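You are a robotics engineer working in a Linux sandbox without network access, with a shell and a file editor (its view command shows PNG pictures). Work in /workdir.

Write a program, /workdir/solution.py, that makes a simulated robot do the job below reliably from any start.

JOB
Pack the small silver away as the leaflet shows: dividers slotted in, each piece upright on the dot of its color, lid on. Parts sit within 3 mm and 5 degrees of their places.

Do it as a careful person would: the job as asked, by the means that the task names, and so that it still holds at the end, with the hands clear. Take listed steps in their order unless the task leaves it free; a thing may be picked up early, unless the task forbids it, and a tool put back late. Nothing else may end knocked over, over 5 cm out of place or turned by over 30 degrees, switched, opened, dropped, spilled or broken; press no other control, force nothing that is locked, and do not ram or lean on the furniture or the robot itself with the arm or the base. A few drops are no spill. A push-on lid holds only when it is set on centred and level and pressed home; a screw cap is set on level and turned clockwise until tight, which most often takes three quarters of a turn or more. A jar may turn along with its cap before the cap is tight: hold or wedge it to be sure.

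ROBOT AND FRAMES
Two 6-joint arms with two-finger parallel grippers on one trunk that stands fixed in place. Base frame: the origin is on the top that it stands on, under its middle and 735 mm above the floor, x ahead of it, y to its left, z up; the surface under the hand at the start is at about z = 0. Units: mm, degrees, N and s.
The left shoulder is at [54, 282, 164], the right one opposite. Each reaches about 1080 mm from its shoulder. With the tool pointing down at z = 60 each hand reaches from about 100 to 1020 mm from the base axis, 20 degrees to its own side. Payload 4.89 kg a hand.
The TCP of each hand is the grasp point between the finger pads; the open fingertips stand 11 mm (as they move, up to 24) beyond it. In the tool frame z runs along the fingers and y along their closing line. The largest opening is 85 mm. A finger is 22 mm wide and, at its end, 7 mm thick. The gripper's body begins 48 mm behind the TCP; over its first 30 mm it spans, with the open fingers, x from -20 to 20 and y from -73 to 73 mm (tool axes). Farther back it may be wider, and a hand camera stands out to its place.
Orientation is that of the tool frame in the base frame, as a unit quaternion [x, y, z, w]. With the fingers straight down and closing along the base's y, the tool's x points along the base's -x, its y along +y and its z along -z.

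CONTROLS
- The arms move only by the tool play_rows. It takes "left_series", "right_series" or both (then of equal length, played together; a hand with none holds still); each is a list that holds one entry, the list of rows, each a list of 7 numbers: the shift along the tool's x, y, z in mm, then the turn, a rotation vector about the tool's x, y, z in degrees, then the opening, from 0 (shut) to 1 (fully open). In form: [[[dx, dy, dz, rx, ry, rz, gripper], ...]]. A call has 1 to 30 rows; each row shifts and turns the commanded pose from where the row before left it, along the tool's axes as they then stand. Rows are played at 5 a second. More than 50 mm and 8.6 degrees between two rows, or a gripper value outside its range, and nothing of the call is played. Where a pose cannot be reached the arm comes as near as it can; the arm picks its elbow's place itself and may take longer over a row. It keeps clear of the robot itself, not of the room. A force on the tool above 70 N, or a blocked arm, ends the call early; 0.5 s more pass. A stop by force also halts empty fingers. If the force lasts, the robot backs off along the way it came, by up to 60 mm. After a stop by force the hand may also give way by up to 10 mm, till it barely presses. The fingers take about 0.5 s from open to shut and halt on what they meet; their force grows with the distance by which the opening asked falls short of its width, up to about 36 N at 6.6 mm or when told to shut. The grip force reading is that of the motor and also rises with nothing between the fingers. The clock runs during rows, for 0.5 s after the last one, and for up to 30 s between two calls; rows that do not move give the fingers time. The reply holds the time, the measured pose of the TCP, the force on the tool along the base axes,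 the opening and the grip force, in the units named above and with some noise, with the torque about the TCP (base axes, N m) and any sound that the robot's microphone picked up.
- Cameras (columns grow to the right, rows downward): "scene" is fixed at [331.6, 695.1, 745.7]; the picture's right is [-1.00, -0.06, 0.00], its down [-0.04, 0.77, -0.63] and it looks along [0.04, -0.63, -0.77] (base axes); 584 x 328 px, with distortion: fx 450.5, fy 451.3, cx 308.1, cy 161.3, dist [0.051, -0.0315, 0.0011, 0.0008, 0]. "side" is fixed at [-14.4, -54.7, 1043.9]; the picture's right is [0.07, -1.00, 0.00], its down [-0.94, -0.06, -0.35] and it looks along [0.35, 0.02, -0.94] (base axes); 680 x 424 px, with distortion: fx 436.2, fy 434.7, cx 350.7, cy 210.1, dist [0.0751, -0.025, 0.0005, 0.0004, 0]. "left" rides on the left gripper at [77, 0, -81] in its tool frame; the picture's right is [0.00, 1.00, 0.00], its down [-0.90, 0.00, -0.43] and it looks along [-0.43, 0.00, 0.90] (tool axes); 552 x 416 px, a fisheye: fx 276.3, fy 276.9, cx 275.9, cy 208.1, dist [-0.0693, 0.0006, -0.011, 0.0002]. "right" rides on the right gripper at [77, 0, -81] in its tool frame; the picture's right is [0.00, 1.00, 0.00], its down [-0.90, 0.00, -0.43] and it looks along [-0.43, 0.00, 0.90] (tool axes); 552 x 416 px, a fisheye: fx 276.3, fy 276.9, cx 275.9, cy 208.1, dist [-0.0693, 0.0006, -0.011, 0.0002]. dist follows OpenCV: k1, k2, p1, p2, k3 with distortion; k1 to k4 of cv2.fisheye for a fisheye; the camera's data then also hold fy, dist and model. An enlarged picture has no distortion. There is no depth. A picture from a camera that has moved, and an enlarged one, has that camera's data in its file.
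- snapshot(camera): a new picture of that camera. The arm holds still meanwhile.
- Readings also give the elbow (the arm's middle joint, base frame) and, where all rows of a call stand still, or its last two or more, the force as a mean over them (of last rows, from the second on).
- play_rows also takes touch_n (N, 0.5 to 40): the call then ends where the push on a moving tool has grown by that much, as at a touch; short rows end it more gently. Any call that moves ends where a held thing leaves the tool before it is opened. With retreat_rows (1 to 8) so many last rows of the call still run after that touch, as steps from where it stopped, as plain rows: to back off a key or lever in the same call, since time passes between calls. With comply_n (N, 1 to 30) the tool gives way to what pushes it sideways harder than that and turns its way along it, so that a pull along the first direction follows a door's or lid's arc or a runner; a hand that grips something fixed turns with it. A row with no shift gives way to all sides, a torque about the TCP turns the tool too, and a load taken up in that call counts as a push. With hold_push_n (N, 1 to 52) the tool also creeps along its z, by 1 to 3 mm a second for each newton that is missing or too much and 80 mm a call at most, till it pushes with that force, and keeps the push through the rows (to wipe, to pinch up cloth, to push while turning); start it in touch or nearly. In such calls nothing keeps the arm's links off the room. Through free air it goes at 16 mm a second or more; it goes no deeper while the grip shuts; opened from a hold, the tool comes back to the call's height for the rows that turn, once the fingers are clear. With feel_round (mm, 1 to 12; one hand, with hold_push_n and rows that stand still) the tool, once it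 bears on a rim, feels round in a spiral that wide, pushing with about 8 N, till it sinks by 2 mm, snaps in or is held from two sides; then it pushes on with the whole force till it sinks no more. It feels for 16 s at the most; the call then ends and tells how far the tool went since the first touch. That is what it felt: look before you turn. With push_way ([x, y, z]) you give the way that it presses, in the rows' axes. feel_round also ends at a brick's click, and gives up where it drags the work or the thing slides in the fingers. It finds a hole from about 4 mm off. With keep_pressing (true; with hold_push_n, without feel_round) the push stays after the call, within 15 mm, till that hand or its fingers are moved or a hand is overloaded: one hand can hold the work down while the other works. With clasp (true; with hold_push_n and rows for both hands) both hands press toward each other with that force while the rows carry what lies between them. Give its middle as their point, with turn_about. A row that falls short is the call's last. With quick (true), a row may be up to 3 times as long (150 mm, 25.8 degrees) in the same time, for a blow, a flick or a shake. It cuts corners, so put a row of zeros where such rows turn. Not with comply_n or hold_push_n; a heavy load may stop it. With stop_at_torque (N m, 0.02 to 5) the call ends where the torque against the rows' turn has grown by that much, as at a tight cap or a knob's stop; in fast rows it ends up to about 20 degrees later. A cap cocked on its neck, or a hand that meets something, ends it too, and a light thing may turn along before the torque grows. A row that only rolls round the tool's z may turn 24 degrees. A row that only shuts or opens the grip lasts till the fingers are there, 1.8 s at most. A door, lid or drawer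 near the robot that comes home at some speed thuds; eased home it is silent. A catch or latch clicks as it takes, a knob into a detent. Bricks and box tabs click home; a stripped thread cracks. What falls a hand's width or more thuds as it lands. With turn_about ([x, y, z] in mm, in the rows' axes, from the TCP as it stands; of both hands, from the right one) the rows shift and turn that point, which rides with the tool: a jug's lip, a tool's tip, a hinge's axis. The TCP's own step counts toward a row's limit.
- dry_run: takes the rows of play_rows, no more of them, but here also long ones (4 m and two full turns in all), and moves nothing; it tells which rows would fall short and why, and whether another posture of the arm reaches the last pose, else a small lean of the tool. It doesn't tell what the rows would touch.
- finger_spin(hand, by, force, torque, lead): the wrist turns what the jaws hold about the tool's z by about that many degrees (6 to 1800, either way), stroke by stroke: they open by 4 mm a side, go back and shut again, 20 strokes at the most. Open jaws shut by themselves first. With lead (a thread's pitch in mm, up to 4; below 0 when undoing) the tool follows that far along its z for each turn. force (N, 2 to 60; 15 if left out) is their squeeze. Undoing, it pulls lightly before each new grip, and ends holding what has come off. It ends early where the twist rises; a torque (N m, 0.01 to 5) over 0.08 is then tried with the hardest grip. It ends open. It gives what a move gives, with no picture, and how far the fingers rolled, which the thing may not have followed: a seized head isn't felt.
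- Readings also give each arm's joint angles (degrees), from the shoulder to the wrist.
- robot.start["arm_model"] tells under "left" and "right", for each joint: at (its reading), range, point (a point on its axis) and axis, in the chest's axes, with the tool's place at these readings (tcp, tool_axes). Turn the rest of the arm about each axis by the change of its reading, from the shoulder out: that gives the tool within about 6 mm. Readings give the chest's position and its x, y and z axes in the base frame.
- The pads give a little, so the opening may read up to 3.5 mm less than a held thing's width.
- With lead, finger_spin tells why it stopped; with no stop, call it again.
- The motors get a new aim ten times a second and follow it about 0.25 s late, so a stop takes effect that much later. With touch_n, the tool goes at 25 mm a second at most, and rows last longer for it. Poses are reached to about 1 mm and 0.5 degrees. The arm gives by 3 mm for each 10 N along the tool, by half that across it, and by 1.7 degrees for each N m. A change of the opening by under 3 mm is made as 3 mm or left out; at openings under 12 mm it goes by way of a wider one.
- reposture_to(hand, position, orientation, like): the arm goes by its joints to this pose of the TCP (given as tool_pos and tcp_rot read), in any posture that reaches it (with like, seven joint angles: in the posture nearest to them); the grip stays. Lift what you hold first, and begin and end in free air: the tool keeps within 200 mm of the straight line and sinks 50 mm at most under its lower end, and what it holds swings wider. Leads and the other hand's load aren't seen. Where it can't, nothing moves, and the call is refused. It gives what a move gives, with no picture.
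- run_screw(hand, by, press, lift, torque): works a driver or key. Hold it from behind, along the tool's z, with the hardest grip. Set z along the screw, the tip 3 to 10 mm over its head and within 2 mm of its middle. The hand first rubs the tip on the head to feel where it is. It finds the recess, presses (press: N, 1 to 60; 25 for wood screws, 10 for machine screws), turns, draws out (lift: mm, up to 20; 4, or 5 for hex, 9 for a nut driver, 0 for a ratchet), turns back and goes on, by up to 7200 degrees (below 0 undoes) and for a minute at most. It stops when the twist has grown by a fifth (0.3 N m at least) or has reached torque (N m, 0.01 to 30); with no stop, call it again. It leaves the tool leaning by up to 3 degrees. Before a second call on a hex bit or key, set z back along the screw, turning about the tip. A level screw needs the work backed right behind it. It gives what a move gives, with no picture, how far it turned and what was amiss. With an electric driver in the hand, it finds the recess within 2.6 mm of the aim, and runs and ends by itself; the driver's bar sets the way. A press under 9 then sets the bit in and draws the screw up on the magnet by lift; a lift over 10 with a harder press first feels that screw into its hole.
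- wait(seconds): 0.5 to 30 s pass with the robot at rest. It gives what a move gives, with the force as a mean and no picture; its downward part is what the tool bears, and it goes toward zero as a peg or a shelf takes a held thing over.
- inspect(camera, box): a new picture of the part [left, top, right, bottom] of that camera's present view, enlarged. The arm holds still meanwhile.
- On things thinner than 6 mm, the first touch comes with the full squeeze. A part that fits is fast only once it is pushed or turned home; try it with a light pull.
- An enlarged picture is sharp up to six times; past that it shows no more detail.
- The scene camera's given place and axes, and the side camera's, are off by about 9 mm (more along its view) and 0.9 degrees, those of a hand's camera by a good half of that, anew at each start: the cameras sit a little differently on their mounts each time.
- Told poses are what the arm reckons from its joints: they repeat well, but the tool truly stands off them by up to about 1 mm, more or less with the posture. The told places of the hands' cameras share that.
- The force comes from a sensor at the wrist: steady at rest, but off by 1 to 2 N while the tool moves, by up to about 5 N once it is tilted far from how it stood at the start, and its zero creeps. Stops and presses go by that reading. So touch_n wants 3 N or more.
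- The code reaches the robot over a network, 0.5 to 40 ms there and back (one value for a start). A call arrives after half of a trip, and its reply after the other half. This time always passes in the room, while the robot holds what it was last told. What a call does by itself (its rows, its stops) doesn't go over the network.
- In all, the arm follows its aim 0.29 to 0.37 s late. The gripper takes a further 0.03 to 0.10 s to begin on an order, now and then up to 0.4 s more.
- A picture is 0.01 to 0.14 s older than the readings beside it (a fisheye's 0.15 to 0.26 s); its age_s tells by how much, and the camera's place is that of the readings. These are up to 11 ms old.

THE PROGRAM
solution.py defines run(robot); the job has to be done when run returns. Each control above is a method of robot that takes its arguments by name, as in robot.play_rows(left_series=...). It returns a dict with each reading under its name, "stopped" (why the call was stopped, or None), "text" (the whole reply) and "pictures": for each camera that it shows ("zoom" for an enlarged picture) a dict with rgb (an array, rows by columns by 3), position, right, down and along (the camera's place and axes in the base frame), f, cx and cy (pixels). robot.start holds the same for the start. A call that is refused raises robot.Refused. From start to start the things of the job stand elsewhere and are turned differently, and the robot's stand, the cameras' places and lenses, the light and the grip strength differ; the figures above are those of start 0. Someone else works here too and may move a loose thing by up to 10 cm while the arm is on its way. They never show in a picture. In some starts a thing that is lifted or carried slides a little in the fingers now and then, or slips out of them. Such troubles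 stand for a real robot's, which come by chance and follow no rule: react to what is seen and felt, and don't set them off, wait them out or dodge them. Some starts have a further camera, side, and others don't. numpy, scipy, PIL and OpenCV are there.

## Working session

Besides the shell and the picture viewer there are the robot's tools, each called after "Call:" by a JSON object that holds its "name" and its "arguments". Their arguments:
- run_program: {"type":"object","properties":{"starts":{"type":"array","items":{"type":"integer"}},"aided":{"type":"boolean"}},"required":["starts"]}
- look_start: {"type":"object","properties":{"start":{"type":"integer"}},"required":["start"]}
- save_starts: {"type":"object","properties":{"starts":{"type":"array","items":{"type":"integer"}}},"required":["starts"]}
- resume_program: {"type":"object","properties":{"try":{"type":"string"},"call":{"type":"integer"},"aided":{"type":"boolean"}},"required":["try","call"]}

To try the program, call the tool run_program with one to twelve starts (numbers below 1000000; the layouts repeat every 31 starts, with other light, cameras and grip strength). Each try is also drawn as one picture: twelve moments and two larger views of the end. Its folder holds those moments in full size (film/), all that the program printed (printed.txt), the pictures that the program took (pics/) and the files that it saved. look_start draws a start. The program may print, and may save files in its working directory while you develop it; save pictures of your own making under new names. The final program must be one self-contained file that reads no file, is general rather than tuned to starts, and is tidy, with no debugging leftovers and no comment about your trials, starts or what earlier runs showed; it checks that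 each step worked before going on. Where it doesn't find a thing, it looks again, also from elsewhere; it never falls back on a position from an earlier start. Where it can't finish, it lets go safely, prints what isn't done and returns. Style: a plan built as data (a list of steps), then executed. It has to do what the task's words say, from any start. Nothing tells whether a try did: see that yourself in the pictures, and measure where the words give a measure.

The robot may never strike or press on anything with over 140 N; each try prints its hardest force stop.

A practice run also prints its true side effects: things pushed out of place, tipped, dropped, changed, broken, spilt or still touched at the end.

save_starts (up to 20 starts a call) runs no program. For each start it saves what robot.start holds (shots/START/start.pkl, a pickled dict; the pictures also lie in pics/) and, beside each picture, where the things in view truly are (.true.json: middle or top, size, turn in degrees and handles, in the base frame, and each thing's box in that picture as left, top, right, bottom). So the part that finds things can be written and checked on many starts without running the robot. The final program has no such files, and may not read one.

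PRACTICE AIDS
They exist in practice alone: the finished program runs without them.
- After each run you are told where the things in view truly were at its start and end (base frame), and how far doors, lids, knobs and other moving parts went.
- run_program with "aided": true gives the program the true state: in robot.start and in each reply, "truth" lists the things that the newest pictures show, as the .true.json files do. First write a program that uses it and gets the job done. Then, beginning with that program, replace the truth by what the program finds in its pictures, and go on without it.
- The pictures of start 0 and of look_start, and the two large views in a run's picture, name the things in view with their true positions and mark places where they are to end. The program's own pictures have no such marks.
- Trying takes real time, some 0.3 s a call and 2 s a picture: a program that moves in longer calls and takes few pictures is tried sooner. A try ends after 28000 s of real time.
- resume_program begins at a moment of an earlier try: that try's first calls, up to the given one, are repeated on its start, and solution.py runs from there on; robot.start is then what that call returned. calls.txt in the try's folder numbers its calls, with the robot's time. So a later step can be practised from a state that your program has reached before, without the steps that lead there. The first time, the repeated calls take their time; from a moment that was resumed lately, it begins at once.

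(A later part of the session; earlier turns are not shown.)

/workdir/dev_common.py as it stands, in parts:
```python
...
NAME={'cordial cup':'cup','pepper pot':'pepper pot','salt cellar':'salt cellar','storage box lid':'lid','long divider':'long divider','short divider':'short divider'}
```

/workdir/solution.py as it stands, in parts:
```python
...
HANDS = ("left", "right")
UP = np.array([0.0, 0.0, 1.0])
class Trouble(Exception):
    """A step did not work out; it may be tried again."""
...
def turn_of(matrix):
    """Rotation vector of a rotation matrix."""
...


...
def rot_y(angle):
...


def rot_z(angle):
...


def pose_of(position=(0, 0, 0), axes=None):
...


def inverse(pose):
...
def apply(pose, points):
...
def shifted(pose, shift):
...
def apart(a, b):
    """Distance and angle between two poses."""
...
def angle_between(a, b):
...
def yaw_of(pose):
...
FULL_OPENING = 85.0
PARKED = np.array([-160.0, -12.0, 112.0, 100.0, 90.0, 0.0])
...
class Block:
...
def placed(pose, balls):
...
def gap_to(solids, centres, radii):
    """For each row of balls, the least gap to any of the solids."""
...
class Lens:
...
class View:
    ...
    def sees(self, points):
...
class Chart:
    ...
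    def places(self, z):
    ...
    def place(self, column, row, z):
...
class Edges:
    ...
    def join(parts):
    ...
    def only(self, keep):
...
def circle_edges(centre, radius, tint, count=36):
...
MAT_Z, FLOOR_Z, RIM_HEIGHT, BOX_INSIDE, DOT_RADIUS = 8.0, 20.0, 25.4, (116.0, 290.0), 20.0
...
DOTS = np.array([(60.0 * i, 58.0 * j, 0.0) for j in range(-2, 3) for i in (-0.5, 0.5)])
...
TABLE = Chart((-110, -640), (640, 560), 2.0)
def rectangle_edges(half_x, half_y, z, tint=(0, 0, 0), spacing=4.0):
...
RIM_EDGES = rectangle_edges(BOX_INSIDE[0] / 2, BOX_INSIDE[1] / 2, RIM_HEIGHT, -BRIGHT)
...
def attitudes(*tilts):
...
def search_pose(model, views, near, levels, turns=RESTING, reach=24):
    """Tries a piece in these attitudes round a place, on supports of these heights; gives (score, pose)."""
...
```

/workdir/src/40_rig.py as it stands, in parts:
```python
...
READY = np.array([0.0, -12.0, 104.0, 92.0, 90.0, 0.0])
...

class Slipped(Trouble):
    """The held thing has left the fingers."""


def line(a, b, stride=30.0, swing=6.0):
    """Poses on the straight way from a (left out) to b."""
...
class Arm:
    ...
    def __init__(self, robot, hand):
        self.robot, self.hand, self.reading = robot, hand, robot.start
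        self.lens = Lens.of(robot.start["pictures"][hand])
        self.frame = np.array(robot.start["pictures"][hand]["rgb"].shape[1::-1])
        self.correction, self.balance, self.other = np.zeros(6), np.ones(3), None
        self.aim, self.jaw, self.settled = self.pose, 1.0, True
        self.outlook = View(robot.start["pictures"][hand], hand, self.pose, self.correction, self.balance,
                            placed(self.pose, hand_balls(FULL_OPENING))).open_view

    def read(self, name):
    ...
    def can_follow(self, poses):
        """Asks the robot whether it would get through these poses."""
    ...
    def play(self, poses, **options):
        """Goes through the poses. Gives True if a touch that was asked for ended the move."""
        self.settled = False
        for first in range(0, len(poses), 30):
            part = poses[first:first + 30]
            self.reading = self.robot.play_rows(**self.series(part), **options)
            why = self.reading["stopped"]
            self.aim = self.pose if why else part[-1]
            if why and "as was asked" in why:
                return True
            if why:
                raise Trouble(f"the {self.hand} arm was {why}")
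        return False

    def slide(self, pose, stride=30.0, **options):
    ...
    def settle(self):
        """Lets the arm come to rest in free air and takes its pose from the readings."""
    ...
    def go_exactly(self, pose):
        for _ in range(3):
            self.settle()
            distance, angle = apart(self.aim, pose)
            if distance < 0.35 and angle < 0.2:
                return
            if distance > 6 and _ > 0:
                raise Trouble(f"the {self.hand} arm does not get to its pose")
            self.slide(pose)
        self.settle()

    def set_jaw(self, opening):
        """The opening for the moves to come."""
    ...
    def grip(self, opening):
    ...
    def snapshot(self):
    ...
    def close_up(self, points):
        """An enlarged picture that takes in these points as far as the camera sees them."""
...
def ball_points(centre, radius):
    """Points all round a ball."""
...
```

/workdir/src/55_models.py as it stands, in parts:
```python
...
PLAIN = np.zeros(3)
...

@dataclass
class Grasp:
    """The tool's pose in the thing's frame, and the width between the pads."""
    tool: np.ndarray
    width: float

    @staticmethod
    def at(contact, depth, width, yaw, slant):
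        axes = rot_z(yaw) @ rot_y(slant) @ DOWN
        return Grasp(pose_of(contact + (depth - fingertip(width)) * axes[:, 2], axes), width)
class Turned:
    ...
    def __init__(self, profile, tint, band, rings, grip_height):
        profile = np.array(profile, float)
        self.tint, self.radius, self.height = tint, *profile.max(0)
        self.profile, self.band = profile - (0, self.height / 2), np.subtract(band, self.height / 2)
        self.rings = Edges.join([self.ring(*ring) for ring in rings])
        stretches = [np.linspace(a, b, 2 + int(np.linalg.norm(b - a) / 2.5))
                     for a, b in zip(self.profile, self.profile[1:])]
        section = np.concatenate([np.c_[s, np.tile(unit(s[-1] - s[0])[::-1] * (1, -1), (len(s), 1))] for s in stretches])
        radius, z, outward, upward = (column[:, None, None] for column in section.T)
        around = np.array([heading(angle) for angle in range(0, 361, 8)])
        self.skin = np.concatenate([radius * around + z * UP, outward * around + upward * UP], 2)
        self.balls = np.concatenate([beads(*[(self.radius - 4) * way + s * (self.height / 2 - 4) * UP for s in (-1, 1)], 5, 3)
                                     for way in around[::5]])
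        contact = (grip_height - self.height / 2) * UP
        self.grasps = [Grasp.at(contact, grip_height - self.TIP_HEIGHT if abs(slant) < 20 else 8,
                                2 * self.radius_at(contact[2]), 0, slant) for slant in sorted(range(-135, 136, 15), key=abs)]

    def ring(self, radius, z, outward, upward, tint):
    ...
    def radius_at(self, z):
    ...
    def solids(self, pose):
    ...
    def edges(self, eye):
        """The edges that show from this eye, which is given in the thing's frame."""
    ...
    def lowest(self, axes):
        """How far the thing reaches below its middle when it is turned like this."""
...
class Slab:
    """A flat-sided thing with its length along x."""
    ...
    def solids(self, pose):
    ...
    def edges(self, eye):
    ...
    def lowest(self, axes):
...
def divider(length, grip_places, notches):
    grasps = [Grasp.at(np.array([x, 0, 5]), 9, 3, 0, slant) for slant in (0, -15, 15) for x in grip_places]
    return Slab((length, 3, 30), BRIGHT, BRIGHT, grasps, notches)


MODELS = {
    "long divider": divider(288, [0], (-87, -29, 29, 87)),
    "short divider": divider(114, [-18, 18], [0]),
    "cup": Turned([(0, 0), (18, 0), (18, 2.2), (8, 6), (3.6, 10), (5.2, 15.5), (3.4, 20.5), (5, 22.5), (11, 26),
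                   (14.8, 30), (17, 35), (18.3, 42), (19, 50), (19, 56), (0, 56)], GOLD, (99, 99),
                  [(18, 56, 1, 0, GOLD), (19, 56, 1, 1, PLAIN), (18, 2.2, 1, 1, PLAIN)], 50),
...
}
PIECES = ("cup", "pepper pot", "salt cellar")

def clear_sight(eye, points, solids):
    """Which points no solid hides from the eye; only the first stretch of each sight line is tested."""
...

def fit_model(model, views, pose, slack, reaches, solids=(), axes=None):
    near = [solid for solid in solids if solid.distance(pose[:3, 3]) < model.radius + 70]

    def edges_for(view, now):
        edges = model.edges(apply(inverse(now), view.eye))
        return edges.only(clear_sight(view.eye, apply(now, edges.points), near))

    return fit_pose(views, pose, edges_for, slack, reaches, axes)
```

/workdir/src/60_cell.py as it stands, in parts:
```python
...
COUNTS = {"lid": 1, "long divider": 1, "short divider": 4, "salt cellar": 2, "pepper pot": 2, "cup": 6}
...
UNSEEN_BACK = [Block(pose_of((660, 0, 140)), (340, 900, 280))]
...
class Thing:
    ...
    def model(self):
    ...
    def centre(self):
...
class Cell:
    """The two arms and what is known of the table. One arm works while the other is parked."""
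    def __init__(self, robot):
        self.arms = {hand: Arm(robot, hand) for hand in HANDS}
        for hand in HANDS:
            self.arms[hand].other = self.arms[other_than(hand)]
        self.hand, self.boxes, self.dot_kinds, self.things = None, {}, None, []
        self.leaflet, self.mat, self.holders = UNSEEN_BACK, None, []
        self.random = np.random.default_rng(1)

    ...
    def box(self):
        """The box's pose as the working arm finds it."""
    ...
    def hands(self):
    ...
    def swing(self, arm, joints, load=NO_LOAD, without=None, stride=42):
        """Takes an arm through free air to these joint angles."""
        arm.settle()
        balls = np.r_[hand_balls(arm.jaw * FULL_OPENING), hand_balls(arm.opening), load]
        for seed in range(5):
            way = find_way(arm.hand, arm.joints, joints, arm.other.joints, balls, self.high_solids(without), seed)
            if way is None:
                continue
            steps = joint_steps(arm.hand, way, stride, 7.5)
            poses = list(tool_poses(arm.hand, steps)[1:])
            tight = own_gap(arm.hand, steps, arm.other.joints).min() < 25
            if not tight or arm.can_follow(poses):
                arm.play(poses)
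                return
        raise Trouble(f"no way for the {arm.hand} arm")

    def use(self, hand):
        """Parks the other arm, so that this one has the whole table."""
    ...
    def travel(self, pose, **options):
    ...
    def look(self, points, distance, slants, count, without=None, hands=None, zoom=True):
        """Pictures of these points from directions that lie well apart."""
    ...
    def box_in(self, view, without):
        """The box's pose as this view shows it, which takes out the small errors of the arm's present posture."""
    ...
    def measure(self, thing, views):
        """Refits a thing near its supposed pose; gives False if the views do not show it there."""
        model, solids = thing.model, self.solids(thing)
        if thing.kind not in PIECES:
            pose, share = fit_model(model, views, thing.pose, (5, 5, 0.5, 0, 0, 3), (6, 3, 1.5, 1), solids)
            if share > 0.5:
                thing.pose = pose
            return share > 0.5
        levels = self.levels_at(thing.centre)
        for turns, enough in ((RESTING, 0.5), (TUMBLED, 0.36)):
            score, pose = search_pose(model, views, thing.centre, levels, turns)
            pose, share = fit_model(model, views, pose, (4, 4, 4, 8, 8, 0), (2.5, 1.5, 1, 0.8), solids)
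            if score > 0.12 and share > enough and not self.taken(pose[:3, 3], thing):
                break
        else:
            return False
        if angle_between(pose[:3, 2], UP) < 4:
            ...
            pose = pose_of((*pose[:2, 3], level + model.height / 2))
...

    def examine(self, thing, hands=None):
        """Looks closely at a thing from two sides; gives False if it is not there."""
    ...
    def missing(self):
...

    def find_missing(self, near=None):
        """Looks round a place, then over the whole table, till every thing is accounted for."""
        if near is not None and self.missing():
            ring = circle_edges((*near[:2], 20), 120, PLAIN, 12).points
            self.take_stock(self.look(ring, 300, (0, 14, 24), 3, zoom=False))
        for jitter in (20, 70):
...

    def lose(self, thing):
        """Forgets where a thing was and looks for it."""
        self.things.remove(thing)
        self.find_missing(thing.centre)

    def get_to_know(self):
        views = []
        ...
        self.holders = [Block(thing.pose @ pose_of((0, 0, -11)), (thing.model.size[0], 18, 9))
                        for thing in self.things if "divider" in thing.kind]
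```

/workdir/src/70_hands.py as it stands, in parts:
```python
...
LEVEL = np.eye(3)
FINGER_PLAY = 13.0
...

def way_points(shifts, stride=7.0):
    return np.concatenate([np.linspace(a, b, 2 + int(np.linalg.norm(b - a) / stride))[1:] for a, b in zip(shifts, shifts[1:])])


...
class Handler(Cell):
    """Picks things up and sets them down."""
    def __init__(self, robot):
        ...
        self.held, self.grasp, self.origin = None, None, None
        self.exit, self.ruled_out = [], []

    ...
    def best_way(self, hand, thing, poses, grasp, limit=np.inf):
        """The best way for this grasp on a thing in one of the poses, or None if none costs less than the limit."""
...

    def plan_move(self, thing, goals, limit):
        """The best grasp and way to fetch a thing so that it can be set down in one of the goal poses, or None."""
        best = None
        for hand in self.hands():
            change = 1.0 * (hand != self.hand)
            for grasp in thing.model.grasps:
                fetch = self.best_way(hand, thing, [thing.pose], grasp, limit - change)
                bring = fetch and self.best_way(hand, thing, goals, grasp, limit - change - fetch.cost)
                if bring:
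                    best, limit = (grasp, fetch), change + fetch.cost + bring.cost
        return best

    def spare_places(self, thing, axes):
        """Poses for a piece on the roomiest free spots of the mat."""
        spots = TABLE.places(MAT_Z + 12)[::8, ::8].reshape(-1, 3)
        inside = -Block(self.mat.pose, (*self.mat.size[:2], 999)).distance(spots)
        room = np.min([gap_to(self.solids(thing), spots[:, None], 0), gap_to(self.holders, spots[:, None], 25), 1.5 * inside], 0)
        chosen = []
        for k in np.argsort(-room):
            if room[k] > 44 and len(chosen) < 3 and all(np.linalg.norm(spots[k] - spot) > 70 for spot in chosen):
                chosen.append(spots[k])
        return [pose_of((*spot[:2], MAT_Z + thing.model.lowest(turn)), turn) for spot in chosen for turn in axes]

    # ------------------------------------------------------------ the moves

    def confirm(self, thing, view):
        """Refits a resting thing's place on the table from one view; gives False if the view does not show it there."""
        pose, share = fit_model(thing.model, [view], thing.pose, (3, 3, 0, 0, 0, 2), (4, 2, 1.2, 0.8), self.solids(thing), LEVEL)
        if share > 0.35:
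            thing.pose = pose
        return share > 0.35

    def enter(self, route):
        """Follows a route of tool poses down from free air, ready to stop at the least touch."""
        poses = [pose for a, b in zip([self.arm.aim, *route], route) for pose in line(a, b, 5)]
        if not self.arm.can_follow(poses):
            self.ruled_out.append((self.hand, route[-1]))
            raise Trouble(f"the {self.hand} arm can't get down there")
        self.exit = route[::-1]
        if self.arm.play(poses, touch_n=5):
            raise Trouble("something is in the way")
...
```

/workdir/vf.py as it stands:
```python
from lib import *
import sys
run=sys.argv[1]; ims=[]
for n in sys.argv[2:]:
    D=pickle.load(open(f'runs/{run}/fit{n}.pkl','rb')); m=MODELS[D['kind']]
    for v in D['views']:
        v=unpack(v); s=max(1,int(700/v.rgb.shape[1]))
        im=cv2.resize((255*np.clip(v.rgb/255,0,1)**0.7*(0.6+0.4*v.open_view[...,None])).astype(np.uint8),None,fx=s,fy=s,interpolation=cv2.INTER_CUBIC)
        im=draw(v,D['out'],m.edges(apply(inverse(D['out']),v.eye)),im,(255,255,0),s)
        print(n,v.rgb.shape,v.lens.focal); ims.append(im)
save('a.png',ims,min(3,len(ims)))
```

View /workdir/tmp/a.png

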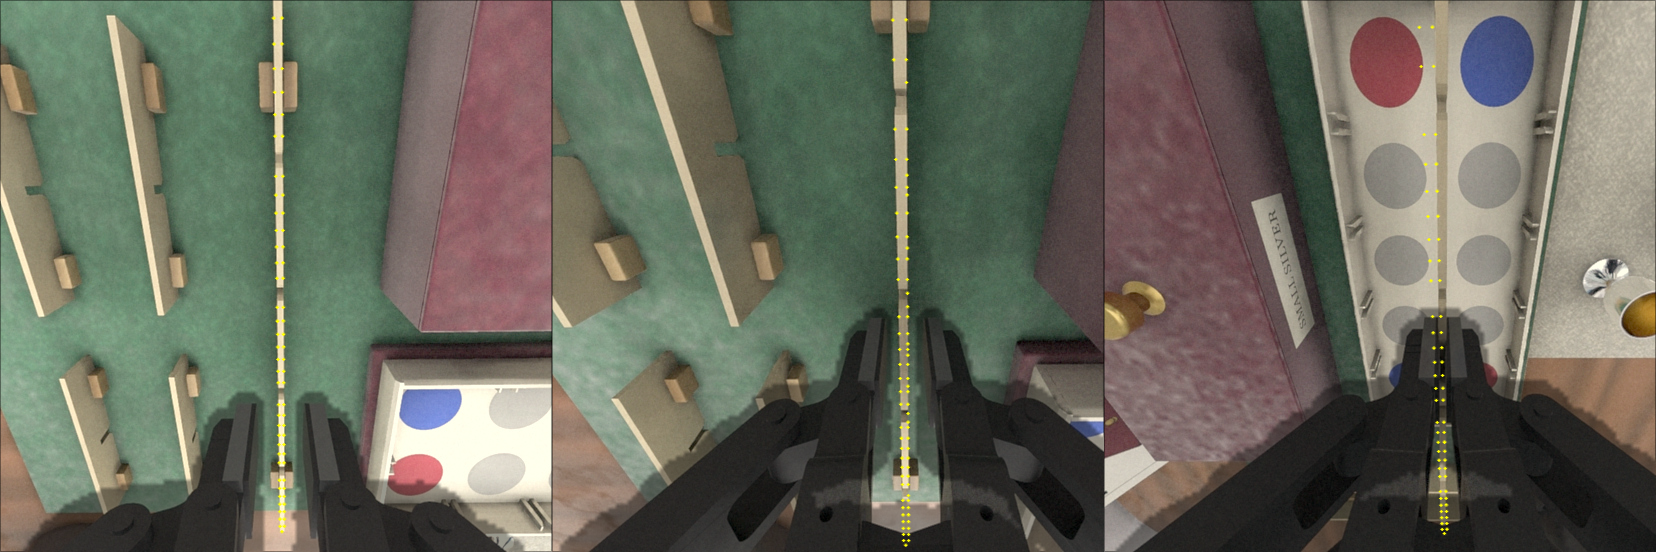

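```bash
cd /workdir && python3 - <<'E'
s=open('src/55_models.py').read()
s=s.replace('''        contact = (grip_height - self.height / 2) * UP
        self.grasps = [Grasp.at(contact, grip_height - self.TIP_HEIGHT if abs(slant) < 20 else 8,
                                2 * self.radius_at(contact[2]), 0, slant) for slant in sorted(range(-135, 136, 15), key=abs)]
''','''        self.grasps = []
        for slant in sorted(range(-150, 151, 15), key=abs):
            z = grip_height - self.height / 2 - (9 if abs(slant) > 125 else 0)
            depth = grip_height - self.TIP_HEIGHT if abs(slant) < 20 else 8 if abs(slant) < 125 else 6
            self.grasps.append(Grasp.at(z * UP, depth, 2 * self.radius_at(z), 0, slant))
''')
s=s.replace("9, 3, 0, slant) for slant in (0, -15, 15) for x in grip_places]","9, 3, 0, 0) for x in grip_places]")
s=s.replace('''def fit_model(model, views, pose, slack, reaches, solids=(), axes=None):
''','''def fit_model(model, views, pose, slack, reaches, solids=(), axes=None, tinted=True):
''')
s=s.replace('''        edges = model.edges(apply(inverse(now), view.eye))
        return edges.only(clear''','''        edges = model.edges(apply(inverse(now), view.eye))
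        edges.tint = edges.tint * tinted
        return edges.only(clear''')
open('src/55_models.py','w').write(s)

s=open('src/40_rig.py').read()
s=s.replace("self.aim = self.pose if why else part[-1]","self.aim = self.pose if why or \"hold_push_n\" in options else part[-1]")
s=s.replace('''        for _ in range(3):
            self.settle()
            distance, angle = apart(self.aim, pose)
            if distance < 0.35 and angle < 0.2:
                return
            if distance > 6 and _ > 0:''','''        for attempt in range(3):
            self.settle()
            distance, angle = apart(self.aim, pose)
            if distance < 0.3 and angle < 0.15:
                return
            if distance > 6 and attempt > 0:''')
open('src/40_rig.py','w').write(s)

s=open('src/60_cell.py').read()
s=s.replace('''            pose, share = fit_model(model, views, thing.pose, (5, 5, 0.5, 0, 0, 3), (6, 3, 1.5, 1), solids)
''','''            if thing.home is None or thing.kind == "lid":
                pose, share = fit_model(model, views, thing.pose, (5, 5, 2, 1, 1, 3), (6, 3, 1.5, 1), solids)
            else:
                pose, share = fit_model(model, views, thing.pose, (1, 1, 2, 1, 1, 0.5), (1.4, 1, 0.8), solids, tinted=False)
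''')
open('src/60_cell.py','w').write(s)

s=open('src/70_hands.py').read()
i=s.index("    def plan_move(")
s=s[:i]+'''    def plan_move(self, thing, goals, limit):
        """The cheapest move below the limit that takes a thing to one of the goal poses, or None."""
        best = None
        for hand in self.hands() if goals else ():
            change = 1.0 * (hand != self.hand)
            for grasp in thing.model.grasps:
                fetch = self.best_way(hand, thing, [thing.pose], grasp, limit - change)
                bring = fetch and self.best_way(hand, thing, goals, grasp, limit - change - fetch.cost)
                if bring:
                    limit = change + fetch.cost + bring.cost
                    best = Move(grasp, fetch, goals, limit)
        return best

    def spare_places(self, thing, turns):
        """Poses for a piece, turned in these ways, on the roomiest free spots of the mat."""
        spots = TABLE.places(MAT_Z + 12)[::8, ::8].reshape(-1, 3)
        inside = -Block(self.mat.pose, (*self.mat.size[:2], 999)).distance(spots)
        room = np.min([gap_to(self.solids(thing), spots[:, None], 0), gap_to(self.holders, spots[:, None], 25),
                       gap_to([Block(self.box, (*BOX_INSIDE, 99))], spots[:, None], 0), 1.5 * inside], 0)
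        chosen = []
        for k in np.argsort(-room):
            if room[k] > 36 and len(chosen) < 3 and all(np.linalg.norm(spots[k] - spot) > 70 for spot in chosen):
                chosen.append(spots[k])
        return [pose_of((*spot[:2], MAT_Z + thing.model.lowest(turn)), turn) for spot in chosen for turn in turns]

    def next_move(self, thing, goal):
        """A move to the goal or, where that is awkward, to a place from which the piece can be taken better."""
        best = self.plan_move(thing, [goal], 45)
        if thing.kind in PIECES and (best is None or best.cost > 8):
            best = self.plan_move(thing, self.spare_places(thing, [LEVEL]), best.cost - 7 if best else 45) or best
        if thing.kind in PIECES and (best is None or best.cost > 25):
            lying = [pose for pose in self.spare_places(thing, attitudes((90, 45))) if self.easy_from(thing, pose)]
            best = self.plan_move(thing, lying, best.cost - 14 if best else 45) or best
        return best

    def easy_from(self, thing, pose):
        """Whether a piece that lay like this could be stood up without trouble."""
        grasps = [grasp for grasp in thing.model.grasps if 0.6 < -grasp.tool[2, 2] < 0.8]
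        return any(self.best_way(hand, thing, [pose], grasp, 8) for hand in self.hands() for grasp in grasps)

    # ------------------------------------------------------------ looking out

    def confirm(self, thing):
        """Refits a resting thing's place from where the hand is; gives False if it is not seen there."""
        views = [self.arm.close_up(thing.corners(8))]
        pose, share = fit_model(thing.model, views, thing.pose, (3, 3, 0, 0, 0, 2), (4, 2, 1.2, 0.8), self.solids(thing), LEVEL)
        if share > 0.35:
            thing.pose = pose
        return share > 0.35

    def check_neighbours(self, target):
        """Makes sure that the pieces round the target still are where they were."""
        view = self.arm.snapshot()
        for thing in list(self.things):
            near = thing.kind in PIECES and np.linalg.norm(thing.centre - target.centre) < 190
            if near and thing.home is None and thing not in self.vouched_for and not self.shows(view, thing):
                self.vouched_for.append(thing)
                if not self.examine(thing):
                    self.lose(thing)
                return False
        return True

    def shows(self, view, thing):
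        """False if the view has a clear sight of a piece's place and the piece is not to be seen there."""
        points = ball_points(thing.centre, 20)
        if (view.sees(points) & clear_sight(view.eye, points, self.solids(thing))).mean() < 0.7:
            return True
        level = thing.centre[2] - thing.model.lowest(thing.pose[:3, :3])
        return search_pose(thing.model, [view], thing.centre, [level], [thing.pose[:3, :3]], 6)[0] > 0.1

    def check_hold(self):
        """Looks how the held thing sits in the fingers. A divider shows only its edge, so it is just looked for."""
        arm, thing = self.arm, self.held
        arm.settle()
        thing.pose = arm.pose @ inverse(self.grasp.tool)
        views, axes = [arm.close_up(thing.corners(14))], arm.pose[:3, :3]
        if thing.kind in DIVIDERS:
            return fit_model(thing.model, views, thing.pose, (0, 0.3, 0, 0, 0, 0), (1.2,), axes=axes, tinted=False)[1] > 0.3
        fits = []
        for turn, sink in itertools.product((0, -10, 10, -22, 22), (0, 6, 12)):
            guess = shifted(arm.pose @ pose_of(axes=rot_y(turn)) @ inverse(self.grasp.tool), -sink * UP)
            fits.append(fit_model(thing.model, views, guess, (3, 0.3, 3, 0.5, 4, 0.5), (4, 2, 1.2, 0.8), axes=axes))
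            if fits[-1][1] > 0.6:
                break
        pose, share = max(fits, key=lambda fit: fit[1])
        if share > 0.35:
            thing.pose, self.grasp = pose, Grasp(inverse(pose) @ arm.pose, self.grasp.width)
        return share > 0.35

    # ------------------------------------------------------------ the moves

    def enter(self, route):
        """Follows tool poses down from free air. Gives False if the hand or its load touches something."""
        poses = [pose for a, b in zip([self.arm.aim, *route], route) for pose in line(a, b, 5)]
        if not self.arm.can_follow(poses):
            self.ruled_out.append((self.hand, route[-1]))
            raise Trouble(f"the {self.hand} arm can't get down there")
        self.exit = route[::-1]
        if self.arm.play(poses, touch_n=5):
            return False
        self.arm.go_exactly(route[-1])
        return True

    def leave(self):
        """Takes the hand back up the way it came."""
        arm = self.arm
        while len(self.exit) > 1 and self.exit[0][2, 3] < arm.aim[2, 3] + 1:
            self.exit.pop(0)
        route = [pose_of(pose[:3, 3], arm.aim[:3, :3]) for pose in self.exit]
        if route:
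            arm.play([pose for a, b in zip([arm.aim, *route], route) for pose in line(a, b, 7)])
        self.exit = []

    def pick(self, thing, grasp, way):
        arm = self.use(way.hand)
        arm.set_jaw(grasp.width + FINGER_PLAY)
        thing.pose, self.vouched_for = way.pose, [thing]
        for _ in range(6):
            self.use(way.hand).set_jaw(grasp.width + FINGER_PLAY)
            self.travel(shifted(thing.pose @ grasp.tool, way.shifts[-1]))
            if self.check_neighbours(thing):
                break
        if not self.confirm(thing):
            raise Trouble(f"the {thing.kind} is no longer there")
        if not self.enter([shifted(thing.pose @ grasp.tool, shift) for shift in way.shifts[::-1]]):
            raise Trouble(f"something is in the way to the {thing.kind}")
        if not self.confirm(thing) or apart(thing.pose @ grasp.tool, arm.pose)[0] > 3:
            raise Trouble(f"the {thing.kind} is not between the fingers")
        tool = inverse(thing.pose) @ arm.pose
        if not grasp.width - 5 < arm.grip(0) < grasp.width + 2.5:
            arm.grip(grasp.width + FINGER_PLAY)
            raise Trouble(f"the fingers missed the {thing.kind}")
        squared = grasp.tool[:3, :3] @ rot_y(turn_of(grasp.tool[:3, :3].T @ tool[:3, :3])[1])
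        centred = tool[:3, 3] - (tool[:3, 3] - grasp.tool[:3, 3]) @ squared[:, 1] * squared[:, 1]
        self.held, self.grasp, self.origin, thing.home = thing, Grasp(pose_of(centred, squared), grasp.width), thing.pose, None
        self.leave()

    def bring(self, goals):
        """Carries the held thing to above one of the goal poses; gives the way down."""
        way = self.best_way(self.hand, self.held, goals, self.grasp)
        if way is None:
            raise Trouble(f"no way to set the {self.held.kind} down")
        load = placed(inverse(self.grasp.tool), self.held.model.balls)
        self.travel(shifted(way.pose @ self.grasp.tool, way.shifts[-1]), load=load, without=self.held, stride=30)
        return way

    def lower(self, goal, way):
        """Lowers the held thing till it rests on something; gives how far above the goal that is."""
        arm, tool = self.arm, goal @ self.grasp.tool
        free = 4 if self.held.kind in PIECES else 34
        if self.enter([shifted(tool, shift) for shift in way.shifts[:0:-1] if shift[2] > free] + [shifted(tool, free * UP)]):
            arm.slide(shifted(tool, -5 * UP), stride=1 if self.held.kind in PIECES else 1.5, touch_n=5)
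        return arm.pose[2, 3] - tool[2, 3]

    def press_home(self, goal):
        """Presses a divider or the lid to its seat, feeling about where it has caught; gives how far above the goal it ends."""
        arm, tool = self.arm, goal @ self.grasp.tool
        force, sway = (28, 1.0) if self.held.kind == "lid" else (14, 0.4)
        for width in (0, 1.5, 3):
            if width:
                turns = np.linspace(0, 4 * np.pi, 28)
                offsets = width * np.sin(turns / 4)[:, None] * np.c_[np.cos(turns), sway * np.sin(turns), 0 * turns]
                start = pose_of((*tool[:2, 3], arm.aim[2, 3]), tool[:3, :3])
                arm.play([shifted(start, goal[:3, :3] @ offset) for offset in offsets], hold_push_n=7)
            arm.play([arm.aim] * 8, hold_push_n=force)
            if arm.pose[2, 3] - tool[2, 3] < 1.5:
                break
        return arm.pose[2, 3] - tool[2, 3]

    def let_go(self):
        self.held.pose = self.arm.pose @ inverse(self.grasp.tool)
        self.arm.grip(self.grasp.width + FINGER_PLAY)
        self.held = None
        self.leave()

    def put(self, goals, home=None):
        """Sets the held thing down in one of the goal poses; `home` is given if that is its place in the box."""
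        arm, thing = self.arm, self.held
        for _ in range(3):
            way, before = self.bring(goals), self.grasp
            if not self.check_hold():
                raise Trouble(f"the {thing.kind} does not sit in the fingers as it should")
            if (np.array(apart(before.tool, self.grasp.tool)) < (4, 5)).all():
                break
        goal = way.pose
        if home is not None:
            goal = self.box_in(arm.close_up(apply(self.box, RIM_EDGES.points)), None) @ inverse(self.box) @ goal
        short = self.lower(goal, way)
        if thing.kind not in PIECES:
            short = self.press_home(goal)
        if short > 3:
            raise Trouble(f"the {thing.kind} does not go down")
        thing.home = home
        self.let_go()
        thing.pose = goal if thing.kind in PIECES else thing.pose

    def put_back(self):
        """Gets rid of the held thing: on a free spot, or where it came from."""
        thing = self.held
        self.check_hold()
        goals = [self.origin]
        if thing.kind in PIECES:
            goals += self.spare_places(thing, [LEVEL])
        way = self.bring(goals)
        self.lower(way.pose, way)
        if thing.kind in DIVIDERS:
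            self.press_home(way.pose)
        self.let_go()

    def recover(self):
        """After a mishap: brings the hand up and empties it."""
        thing, arm = self.held, self.arm
        if thing is not None:
            thing.pose = arm.pose @ inverse(self.grasp.tool)
            if arm.dropped or arm.opening < self.grasp.width - 9:
                self.held, arm.dropped = None, False
                self.things.remove(thing)
                self.last_seen = thing.centre
        self.leave()
        if self.held is not None:
            self.put_back()


'''
s=s.replace('''def way_points(''','''@dataclass
class Move:
    grasp: Grasp
    fetch: Way
    goals: list
    cost: float


def way_points(''')
s=s.replace("self.exit, self.ruled_out = [], []","self.exit, self.ruled_out, self.vouched_for = [], [], []")
open('src/70_hands.py','w').write(s)

s=open('src/55_models.py').read()
s=s.replace('PIECES = ("cup", "pepper pot", "salt cellar")','PIECES, DIVIDERS = ("cup", "pepper pot", "salt cellar"), ("long divider", "short divider")')
open('src/55_models.py','w').write(s)
s=open('src/60_cell.py').read()
s=s.replace('if "divider" in thing.kind]','if thing.kind in DIVIDERS]')
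s=s.replace('''    def find_missing(self, near=None):
        """Looks round a place, then over the whole table, till every thing is accounted for."""
        if near is not None and self.missing():
            ring = circle_edges((*near[:2], 20), 120, PLAIN, 12).points
''','''    def find_missing(self):
        """Looks round where a thing was last seen, then over the whole table, till every thing is accounted for."""
        if self.last_seen is not None and self.missing():
            ring = circle_edges((*self.last_seen[:2], 20), 120, PLAIN, 12).points
''')
s=s.replace('''        self.things.remove(thing)
        self.find_missing(thing.centre)
''','''        self.things.remove(thing)
        self.last_seen = thing.centre
        raise Trouble(f"a {thing.kind} is not where it was")
''')
s=s.replace('"""Forgets where a thing was and looks for it."""','"""Forgets where a thing was, so that it will be looked for."""')
s=s.replace("self.leaflet, self.mat, self.holders = UNSEEN_BACK, None, []","self.leaflet, self.mat, self.holders, self.last_seen = UNSEEN_BACK, None, [], None")
open('src/60_cell.py','w').write(s)
s=open('src/40_rig.py').read()
s=s.replace('''class Slipped(Trouble):
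    """The held thing has left the fingers."""


''','')
s=s.replace("self.aim, self.jaw, self.settled = self.pose, 1.0, True","self.aim, self.jaw, self.settled, self.dropped = self.pose, 1.0, True, False")
s=s.replace('''            if why:
                raise Trouble''','''            if why:
                self.dropped = "left the" in why or "slipped" in why
                raise Trouble''')
open('src/40_rig.py','w').write(s)
E
cat > src/80_job.py <<'E'
# ---------------------------------------------------------------- the job

ALLOWED_SHIFT, ALLOWED_TURN = 2.0, 3.5
ATTEMPTS = 8


class Packer(Handler):
    """Carries out the steps of the plan."""

    def __init__(self, robot):
        super().__init__(robot)
        self.filled = {}

    def home_of(self, kind, number):
        """A place in the box's frame."""
        middle = MODELS[kind].height / 2 * UP
        if kind in PIECES:
            return pose_of([dot for dot, taker in zip(DOTS, self.dot_kinds) if taker == kind][number] + middle)
        if kind == "short divider":
            return pose_of((0, 58 * (number - 1.5), 0) + middle)
        return pose_of(middle, rot_z(-90))

    def in_place(self, thing, home):
        goal = self.box @ home
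        if thing.kind in PIECES:
            turn = thing.tilt
        else:
            turn = min(apart(goal @ symmetry, thing.pose)[1] for symmetry in Slab.symmetries)
        return apart(goal, thing.pose)[0] < ALLOWED_SHIFT and turn < ALLOWED_TURN

    def choose(self, kind, home):
        """The thing to put in this place: the one that is there already, else the nearest."""
        free = [thing for thing in self.things if thing.kind == kind and (thing.home is None or np.allclose(thing.home, home))]
        return min(free, key=lambda thing: apart(thing.pose, self.box @ home)[0] + 300 * (thing.tilt > 8) * (thing.centre[2] < 40))

    def pack(self, kind, number):
        """Gets a thing of this kind into its place and sees that it is there."""
        home = self.home_of(kind, number)
        self.filled[kind, number] = home
        self.find_missing()
        thing = self.choose(kind, home)
        for _ in range(5):
            if not self.examine(thing):
                self.lose(thing)
            if self.in_place(thing, home):
                thing.home = home
                return
            move = self.next_move(thing, self.box @ home)
            if move is None:
                raise Trouble(f"no way to take the {kind}")
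            self.pick(thing, move.grasp, move.fetch)
            if apart(move.goals[0], self.box @ home)[0] < 5:
                self.put([self.box @ home], home)
            else:
                self.put(move.goals)
        raise Trouble(f"the {kind} does not stay in its place")

    def check_contents(self):
        """Looks at everything in the box once more and puts right what is not in its place."""
        wrong = []
        for side in (-1, 1):
            corners = apply(self.box, rectangle_edges(62, 78, 25).points + (0, 72 * side, 0))
            views = self.look(corners, 250, (14, 26), 3)
            for (kind, number), home in self.filled.items():
                thing = self.choose(kind, home)
                if side * (home[1, 3] + 1) > 0 and not (self.measure(thing, views) and self.in_place(thing, home)):
                    wrong.append((kind, number))
        for kind, number in wrong:
            self.pack(kind, number)

    def clear_hands(self):
        for hand in self.hands():
            self.arms[hand].set_jaw(FULL_OPENING)
            if np.abs(self.arms[hand].joints - PARKED).max() > 3:
                self.swing(self.arms[hand], READY)

    def carry_out(self, step):
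        """Tries a step till it works; gives False if it does not."""
        for _ in range(ATTEMPTS):
            try:
                if self.hand:
                    self.recover()
                step.action(self, *step.details)
                return True
            except (Trouble, self.robot.Refused) as trouble:
                print(f"{step.name}: {trouble}")
        return False


@dataclass
class Step:
    name: str
    action: callable
    details: tuple = ()


def make_plan():
    """The steps in the leaflet's order."""
    def packing(*kinds):
        return [Step(f"pack {kind} {number + 1} of {COUNTS[kind]}", Packer.pack, (kind, number))
                for kind in kinds for number in range(COUNTS[kind])]

    return [Step("find the box and the things", Packer.get_to_know),
            *packing(*DIVIDERS, *PIECES),
            Step("check the box's contents", Packer.check_contents),
            *packing("lid"),
            Step("take the hands away", Packer.clear_hands)]


def run(robot):
    packer, plan = Packer(robot), make_plan()
    for k, step in enumerate(plan):
        if not packer.carry_out(step):
            packer.carry_out(plan[-1])
            print("Not done: " + "; ".join(left.name for left in plan[k:-1] or plan[k:]))
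            return
    print("The box is packed and its lid is on.")
E
sed -i 's/^        self.arms = {hand: Arm(robot, hand) for hand in HANDS}/        self.robot, self.arms = robot, {hand: Arm(robot, hand) for hand in HANDS}/' src/60_cell.py
cat > dev.py <<'E'


# ======== development instrumentation
import sys, os
LOG=open('log.txt','w')
def log(*a): print(*a,file=LOG,flush=True)
class Spy:
    def __init__(s,r): s.r=r; s.start=r.start; s.Refused=r.Refused; s.truth=[]; s.n=0; s.last=None
    def __getattr__(s,name):
        f=getattr(s.r,name)
        def g(**k):
            s.n+=1
            try: o=f(**k)
            except s.Refused as e:
                log('REFUSED',s.n,name,e); raise
            if o.get('pictures') and 'truth' in o: s.truth=o['truth']
            if o.get('stopped') and 'as was asked' not in o['stopped']: print('STOP',s.n,o['stopped']); log('STOP',s.n,o['text'])
            elif 'hold_push_n' in k or o.get('stopped'):
                h='left' if 'left_series' in k else 'right'
                log('   call',s.n,{a:b for a,b in k.items() if 'series' not in a},'pos',o[h+'_tool_pos'],'F',o[h+'_wrist_force'],'T',o[h+'_torque'],'touch' if o.get('stopped') else '',[l for l in o['text'].split('\n') if 'sound' in l or 'heard' in l])
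            elif name=='dry_run' and 'fall short' in o['text']: log('   dry',s.n,o['text'][:300])
            s.last=o
            return o
        return g
def true_of(spy,kind,pos):
    c=[t for t in spy.truth if NAME.get(t['name'])==kind]
    return min(c,key=lambda t:np.linalg.norm(np.array(t['centre'])-pos)) if c else None
def state_of(c):
    return dict(arms={h:dict(correction=a.correction,balance=a.balance,jaw=a.jaw,outlook=a.outlook.astype(np.float16),lens=vars(a.lens),frame=a.frame) for h,a in c.arms.items()},boxes=c.boxes,dots=c.dot_kinds,things=[(t.kind,t.pose,t.home) for t in c.things],leaflet=[vars(s) for s in c.leaflet],mat=c.mat and vars(c.mat),holders=[vars(s) for s in c.holders],hand=c.hand,filled=c.filled,last_seen=c.last_seen,random=c.random)
def restore(c,d):
    for h,a in c.arms.items():
        e=d['arms'][h]; a.correction,a.balance,a.jaw,a.outlook,a.lens,a.frame=e['correction'],e['balance'],e['jaw'],e['outlook'].astype(np.float32),Lens(**e['lens']),e['frame']
    c.boxes,c.dot_kinds,c.hand,c.filled,c.last_seen,c.random=d['boxes'],d['dots'],d['hand'],d['filled'],d['last_seen'],d['random']
    c.things=[Thing(*t) for t in d['things']]; c.leaflet=[Block(**s) for s in d['leaflet']]; c.mat=Block(**d['mat']); c.holders=[Block(**s) for s in d['holders']]
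def instrument(spy):
    g=globals(); fm=g['fit_model']; cnt=[0]; t0=time.time(); seen={}
    def fit(model,views,pose,slack,reaches,solids=(),axes=None,tinted=True):
        p,sh=fm(model,views,pose,slack,reaches,solids,axes,tinted)
        kind=[k for k,m in MODELS.items() if m is model][0]
        t=true_of(spy,kind,p[:3,3]); who=sys._getframe(1).f_code.co_name
        err=f'err={np.round(p[:3,3]-t["centre"]+(12*p[:3,2] if kind=="lid" else 0),1)} ttilt={t.get("tilt")} tyaw={t.get("yaw")}' if t else ''
        cnt[0]+=1
        log(f'  fit{cnt[0]} c{spy.n} {who} {kind} sh={sh:.2f} at={np.round(p[:3,3],1)} moved={np.round(p[:3,3]-pose[:3,3],1)} {apart(p,pose)[1]:.1f}deg tilt={angle_between(p[:3,2],UP):.1f} yaw={yaw_of(p):.1f} {err}')
        for v in views:
            if not hasattr(v,'num'):
                v.num=len(seen); seen[v.num]=1; pickle.dump(pack(v),open(f'view{v.num}.pkl','wb'))
        pickle.dump(dict(views=[v.num for v in views],kind=kind,pose=pose,out=p,truth=t,solids=[(type(s).__name__,vars(s)) for s in solids],axes=axes,slack=slack,who=who,share=sh),open(f'fit{cnt[0]}.pkl','wb'))
        return p,sh
    g['fit_model']=fit
    def wrap(cls,name,fmt):
        f=getattr(cls,name)
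        def w(self,*a,**k):
            t=time.time(); r=f(self,*a,**k); m=fmt(self,a,r)
            if m: log(f' {name} c{spy.n} {time.time()-t:.1f}s',m)
            return r
        setattr(cls,name,w)
    wrap(Handler,'next_move',lambda s,a,r:f'{a[0].kind} {a[0].centre} tilt {a[0].tilt:.0f} -> '+(f'{r.fetch.hand} cost {r.cost:.1f}/{r.fetch.cost:.1f} slant {angle_between(r.grasp.tool[:3,2],-UP):.0f} legs {len(r.fetch.shifts)} goals {len(r.goals)} {r.goals[0][:3,3]}' if r else 'None'))
    wrap(Handler,'lower',lambda s,a,r:f'short {r:.1f} goal {a[0][:3,3]} {yaw_of(a[0]):.2f}')
    wrap(Handler,'press_home',lambda s,a,r:f'short {r:.1f}')
    wrap(Handler,'pick',lambda s,a,r:f'opening {s.arm.opening} F {s.arm.read("wrist_force")}')
    wrap(Handler,'shows',lambda s,a,r:not r and f'NOT SHOWN {a[1].kind} {a[1].centre}')
    wrap(Handler,'put_back',lambda s,a,r:'done')
    wrap(Cell,'box_in',lambda s,a,r:f'{r[:3,3]-s.box[:3,3]} {yaw_of(r)-yaw_of(s.box):.2f}')
    wrap(Cell,'candidates',lambda s,a,r:f'{a[0]} '+' '.join(f'{t.centre}{t.tilt:.0f}{"!" if u else "?"}' for t,u in r[:8]))
    ts=Cell.take_stock; ks=[0]
    def take(self,views):
        ks[0]+=1; pickle.dump(dict(views=[pack(v) for v in views],state=state_of(self)),open(f'stock{ks[0]}.pkl','wb')); log(f' stock{ks[0]} c{spy.n}',len(views),self.missing()); ts(self,views)
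    Cell.take_stock=take
    rec=Handler.recover
    def recover(self):
        rec(self); pickle.dump(state_of(self),open(f'state{spy.n}.pkl','wb')); log(f' state{spy.n}')
    Handler.recover=recover
    co=Packer.carry_out
    def carry(self,step):
        log('==',step.name,f'c{spy.n} {time.time()-t0:.0f}s'); return co(self,step)
    Packer.carry_out=carry
    pr=print
    def both(*a,**k):
        if 'file' not in k: pr('!!',*a,file=LOG,flush=True)
        pr(*a,**k)
    g['print']=both
final_run=run
def run(robot):
    spy=Spy(robot); instrument(spy)
    if 'RESUME' in globals():
        d=pickle.loads(__import__('base64').b64decode(RESUME[0])); init=Packer.__init__; mp=make_plan
        spy.start=dict(robot.start,pictures={h:robot.snapshot(camera=h)['pictures'][h] for h in HANDS}); spy.n=RESUME[2]+2
        def start(self,r): init(self,r); restore(self,d)
        Packer.__init__=start; globals()['make_plan']=lambda: mp()[RESUME[1]:RESUME[3]]
    final_run(spy)
E
cat > mk.sh <<'E'
#!/bin/bash
cat src/*.py dev_common.py dev.py "$@" > solution.py
E
cat > rs.py <<'E'
# usage: rs.py run call first_step [last_step]  -> solution.py resumes from that state
import sys,base64,subprocess,pickle
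run,call,step=sys.argv[1:4]; last=sys.argv[4] if len(sys.argv)>4 else 'None'
open('tmp/resume.py','w').write(f"RESUME=({base64.b64encode(open(f'runs/{run}/state{call}.pkl','rb').read())!r},{step},{call},{last})\n")
subprocess.run(['./mk.sh','tmp/resume.py'])
E
sed -i "s/        v=unpack(v); s=max/        v=unpack(pickle.load(open(f'runs\/{run}\/view{v}.pkl','rb'))); s=max/" vf.py
./mk.sh && python3 -c "
exec(open('solution.py').read()); print([s.name for s in make_plan()])"
```

```text
['find the box and the things', 'pack long divider 1 of 1', 'pack short divider 1 of 4', 'pack short divider 2 of 4', 'pack short divider 3 of 4', 'pack short divider 4 of 4', 'pack cup 1 of 6', 'pack cup 2 of 6', 'pack cup 3 of 6', 'pack cup 4 of 6', 'pack cup 5 of 6', 'pack cup 6 of 6', 'pack pepper pot 1 of 2', 'pack pepper pot 2 of 2', 'pack salt cellar 1 of 2', 'pack salt cellar 2 of 2', "check the box's contents", 'pack lid 1 of 1', 'take the hands away']
```

Call:
{"name": "run_program", "arguments": {"starts": [3], "aided": true}}

```text
start 3: the program ran to its end; ended at 1499 s after 1133 calls; force stops 0; side effects: none; picture: runs/016_start3/film.png
truly, at the start (base frame, mm): long divider middle [315.0, 257.0, 23.0], turned 0.0 degrees; short divider middle [240.0, 317.0, 23.0], turned 0.0 degrees; short divider middle [240.0, 377.0, 23.0], turned 0.0 degrees; short divider middle [390.0, 317.0, 23.0], turned 0.0 degrees; short divider middle [390.0, 377.0, 23.0], turned 0.0 degrees; salt cellar middle [135.0, -169.0, 27.0], turned 180.0 degrees; cordial cup middle [101.0, 71.0, 28.0], turned 50.0 degrees; cordial cup middle [374.0, -234.0, 36.0], turned 119.0 degrees; cordial cup middle [351.0, -158.0, 36.0], turned -90.0 degrees; pepper pot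 middle [237.0, -199.0, 36.0], turned -119.0 degrees; pepper pot middle [394.0, -310.0, 36.0], turned -86.0 degrees; cordial cup middle [213.0, -262.0, 36.0], turned -5.0 degrees; cordial cup middle [178.0, -336.0, 36.0], turned 33.0 degrees; cordial cup middle [302.0, -235.0, 36.0], turned -65.0 degrees; salt cellar middle [429.0, -158.0, 32.0], turned -90.0 degrees; storage box lid middle [403.0, 47.0, 52.0], turned -90.0 degrees
truly, at the end (base frame, mm): long divider middle [236.0, 48.0, 35.0], turned -90.0 degrees; short divider middle [236.0, -39.0, 35.0], turned 0.0 degrees; short divider middle [236.0, 77.0, 35.0], turned 0.0 degrees; short divider middle [236.0, 19.0, 35.0], turned 0.0 degrees; short divider middle [236.0, 135.0, 35.0], turned 0.0 degrees; salt cellar middle [265.0, 163.0, 44.0], turned -135.0 degrees; cordial cup middle [206.0, 47.0, 48.0], turned -115.0 degrees; cordial cup middle [267.0, 48.0, 48.0], turned 149.0 degrees; cordial cup middle [206.0, -9.0, 48.0], turned -105.0 degrees; pepper pot middle [265.0, -68.0, 48.0], turned -163.0 degrees; pepper pot middle [206.0, 164.0, 48.0], turned -10.0 degrees; cordial cup middle [206.0, 106.0, 48.0], turned 85.0 degrees; cordial cup middle [265.0, 105.0, 48.0], turned 33.0 degrees; cordial cup middle [265.0, -11.0, 48.0], turned -65.0 degrees; salt cellar middle [206.0, -69.0, 44.0], turned -45.0 degrees; storage box lid middle [403.0, 47.0, 52.0], turned -90.0 degrees
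pack cup 1 of 6: a cup is not where it was
check the box's contents: no way to take the long divider
check the box's contents: no way to take the short divider
check the box's contents: no way to take the short divider
check the box's contents: no way to take the short divider
check the box's contents: no way to take the short divider
check the box's contents: no way to take the short divider
check the box's contents: no way to take the short divider
check the box's contents: no way to take the short divider
Not done: check the box's contents; pack lid 1 of 1
```

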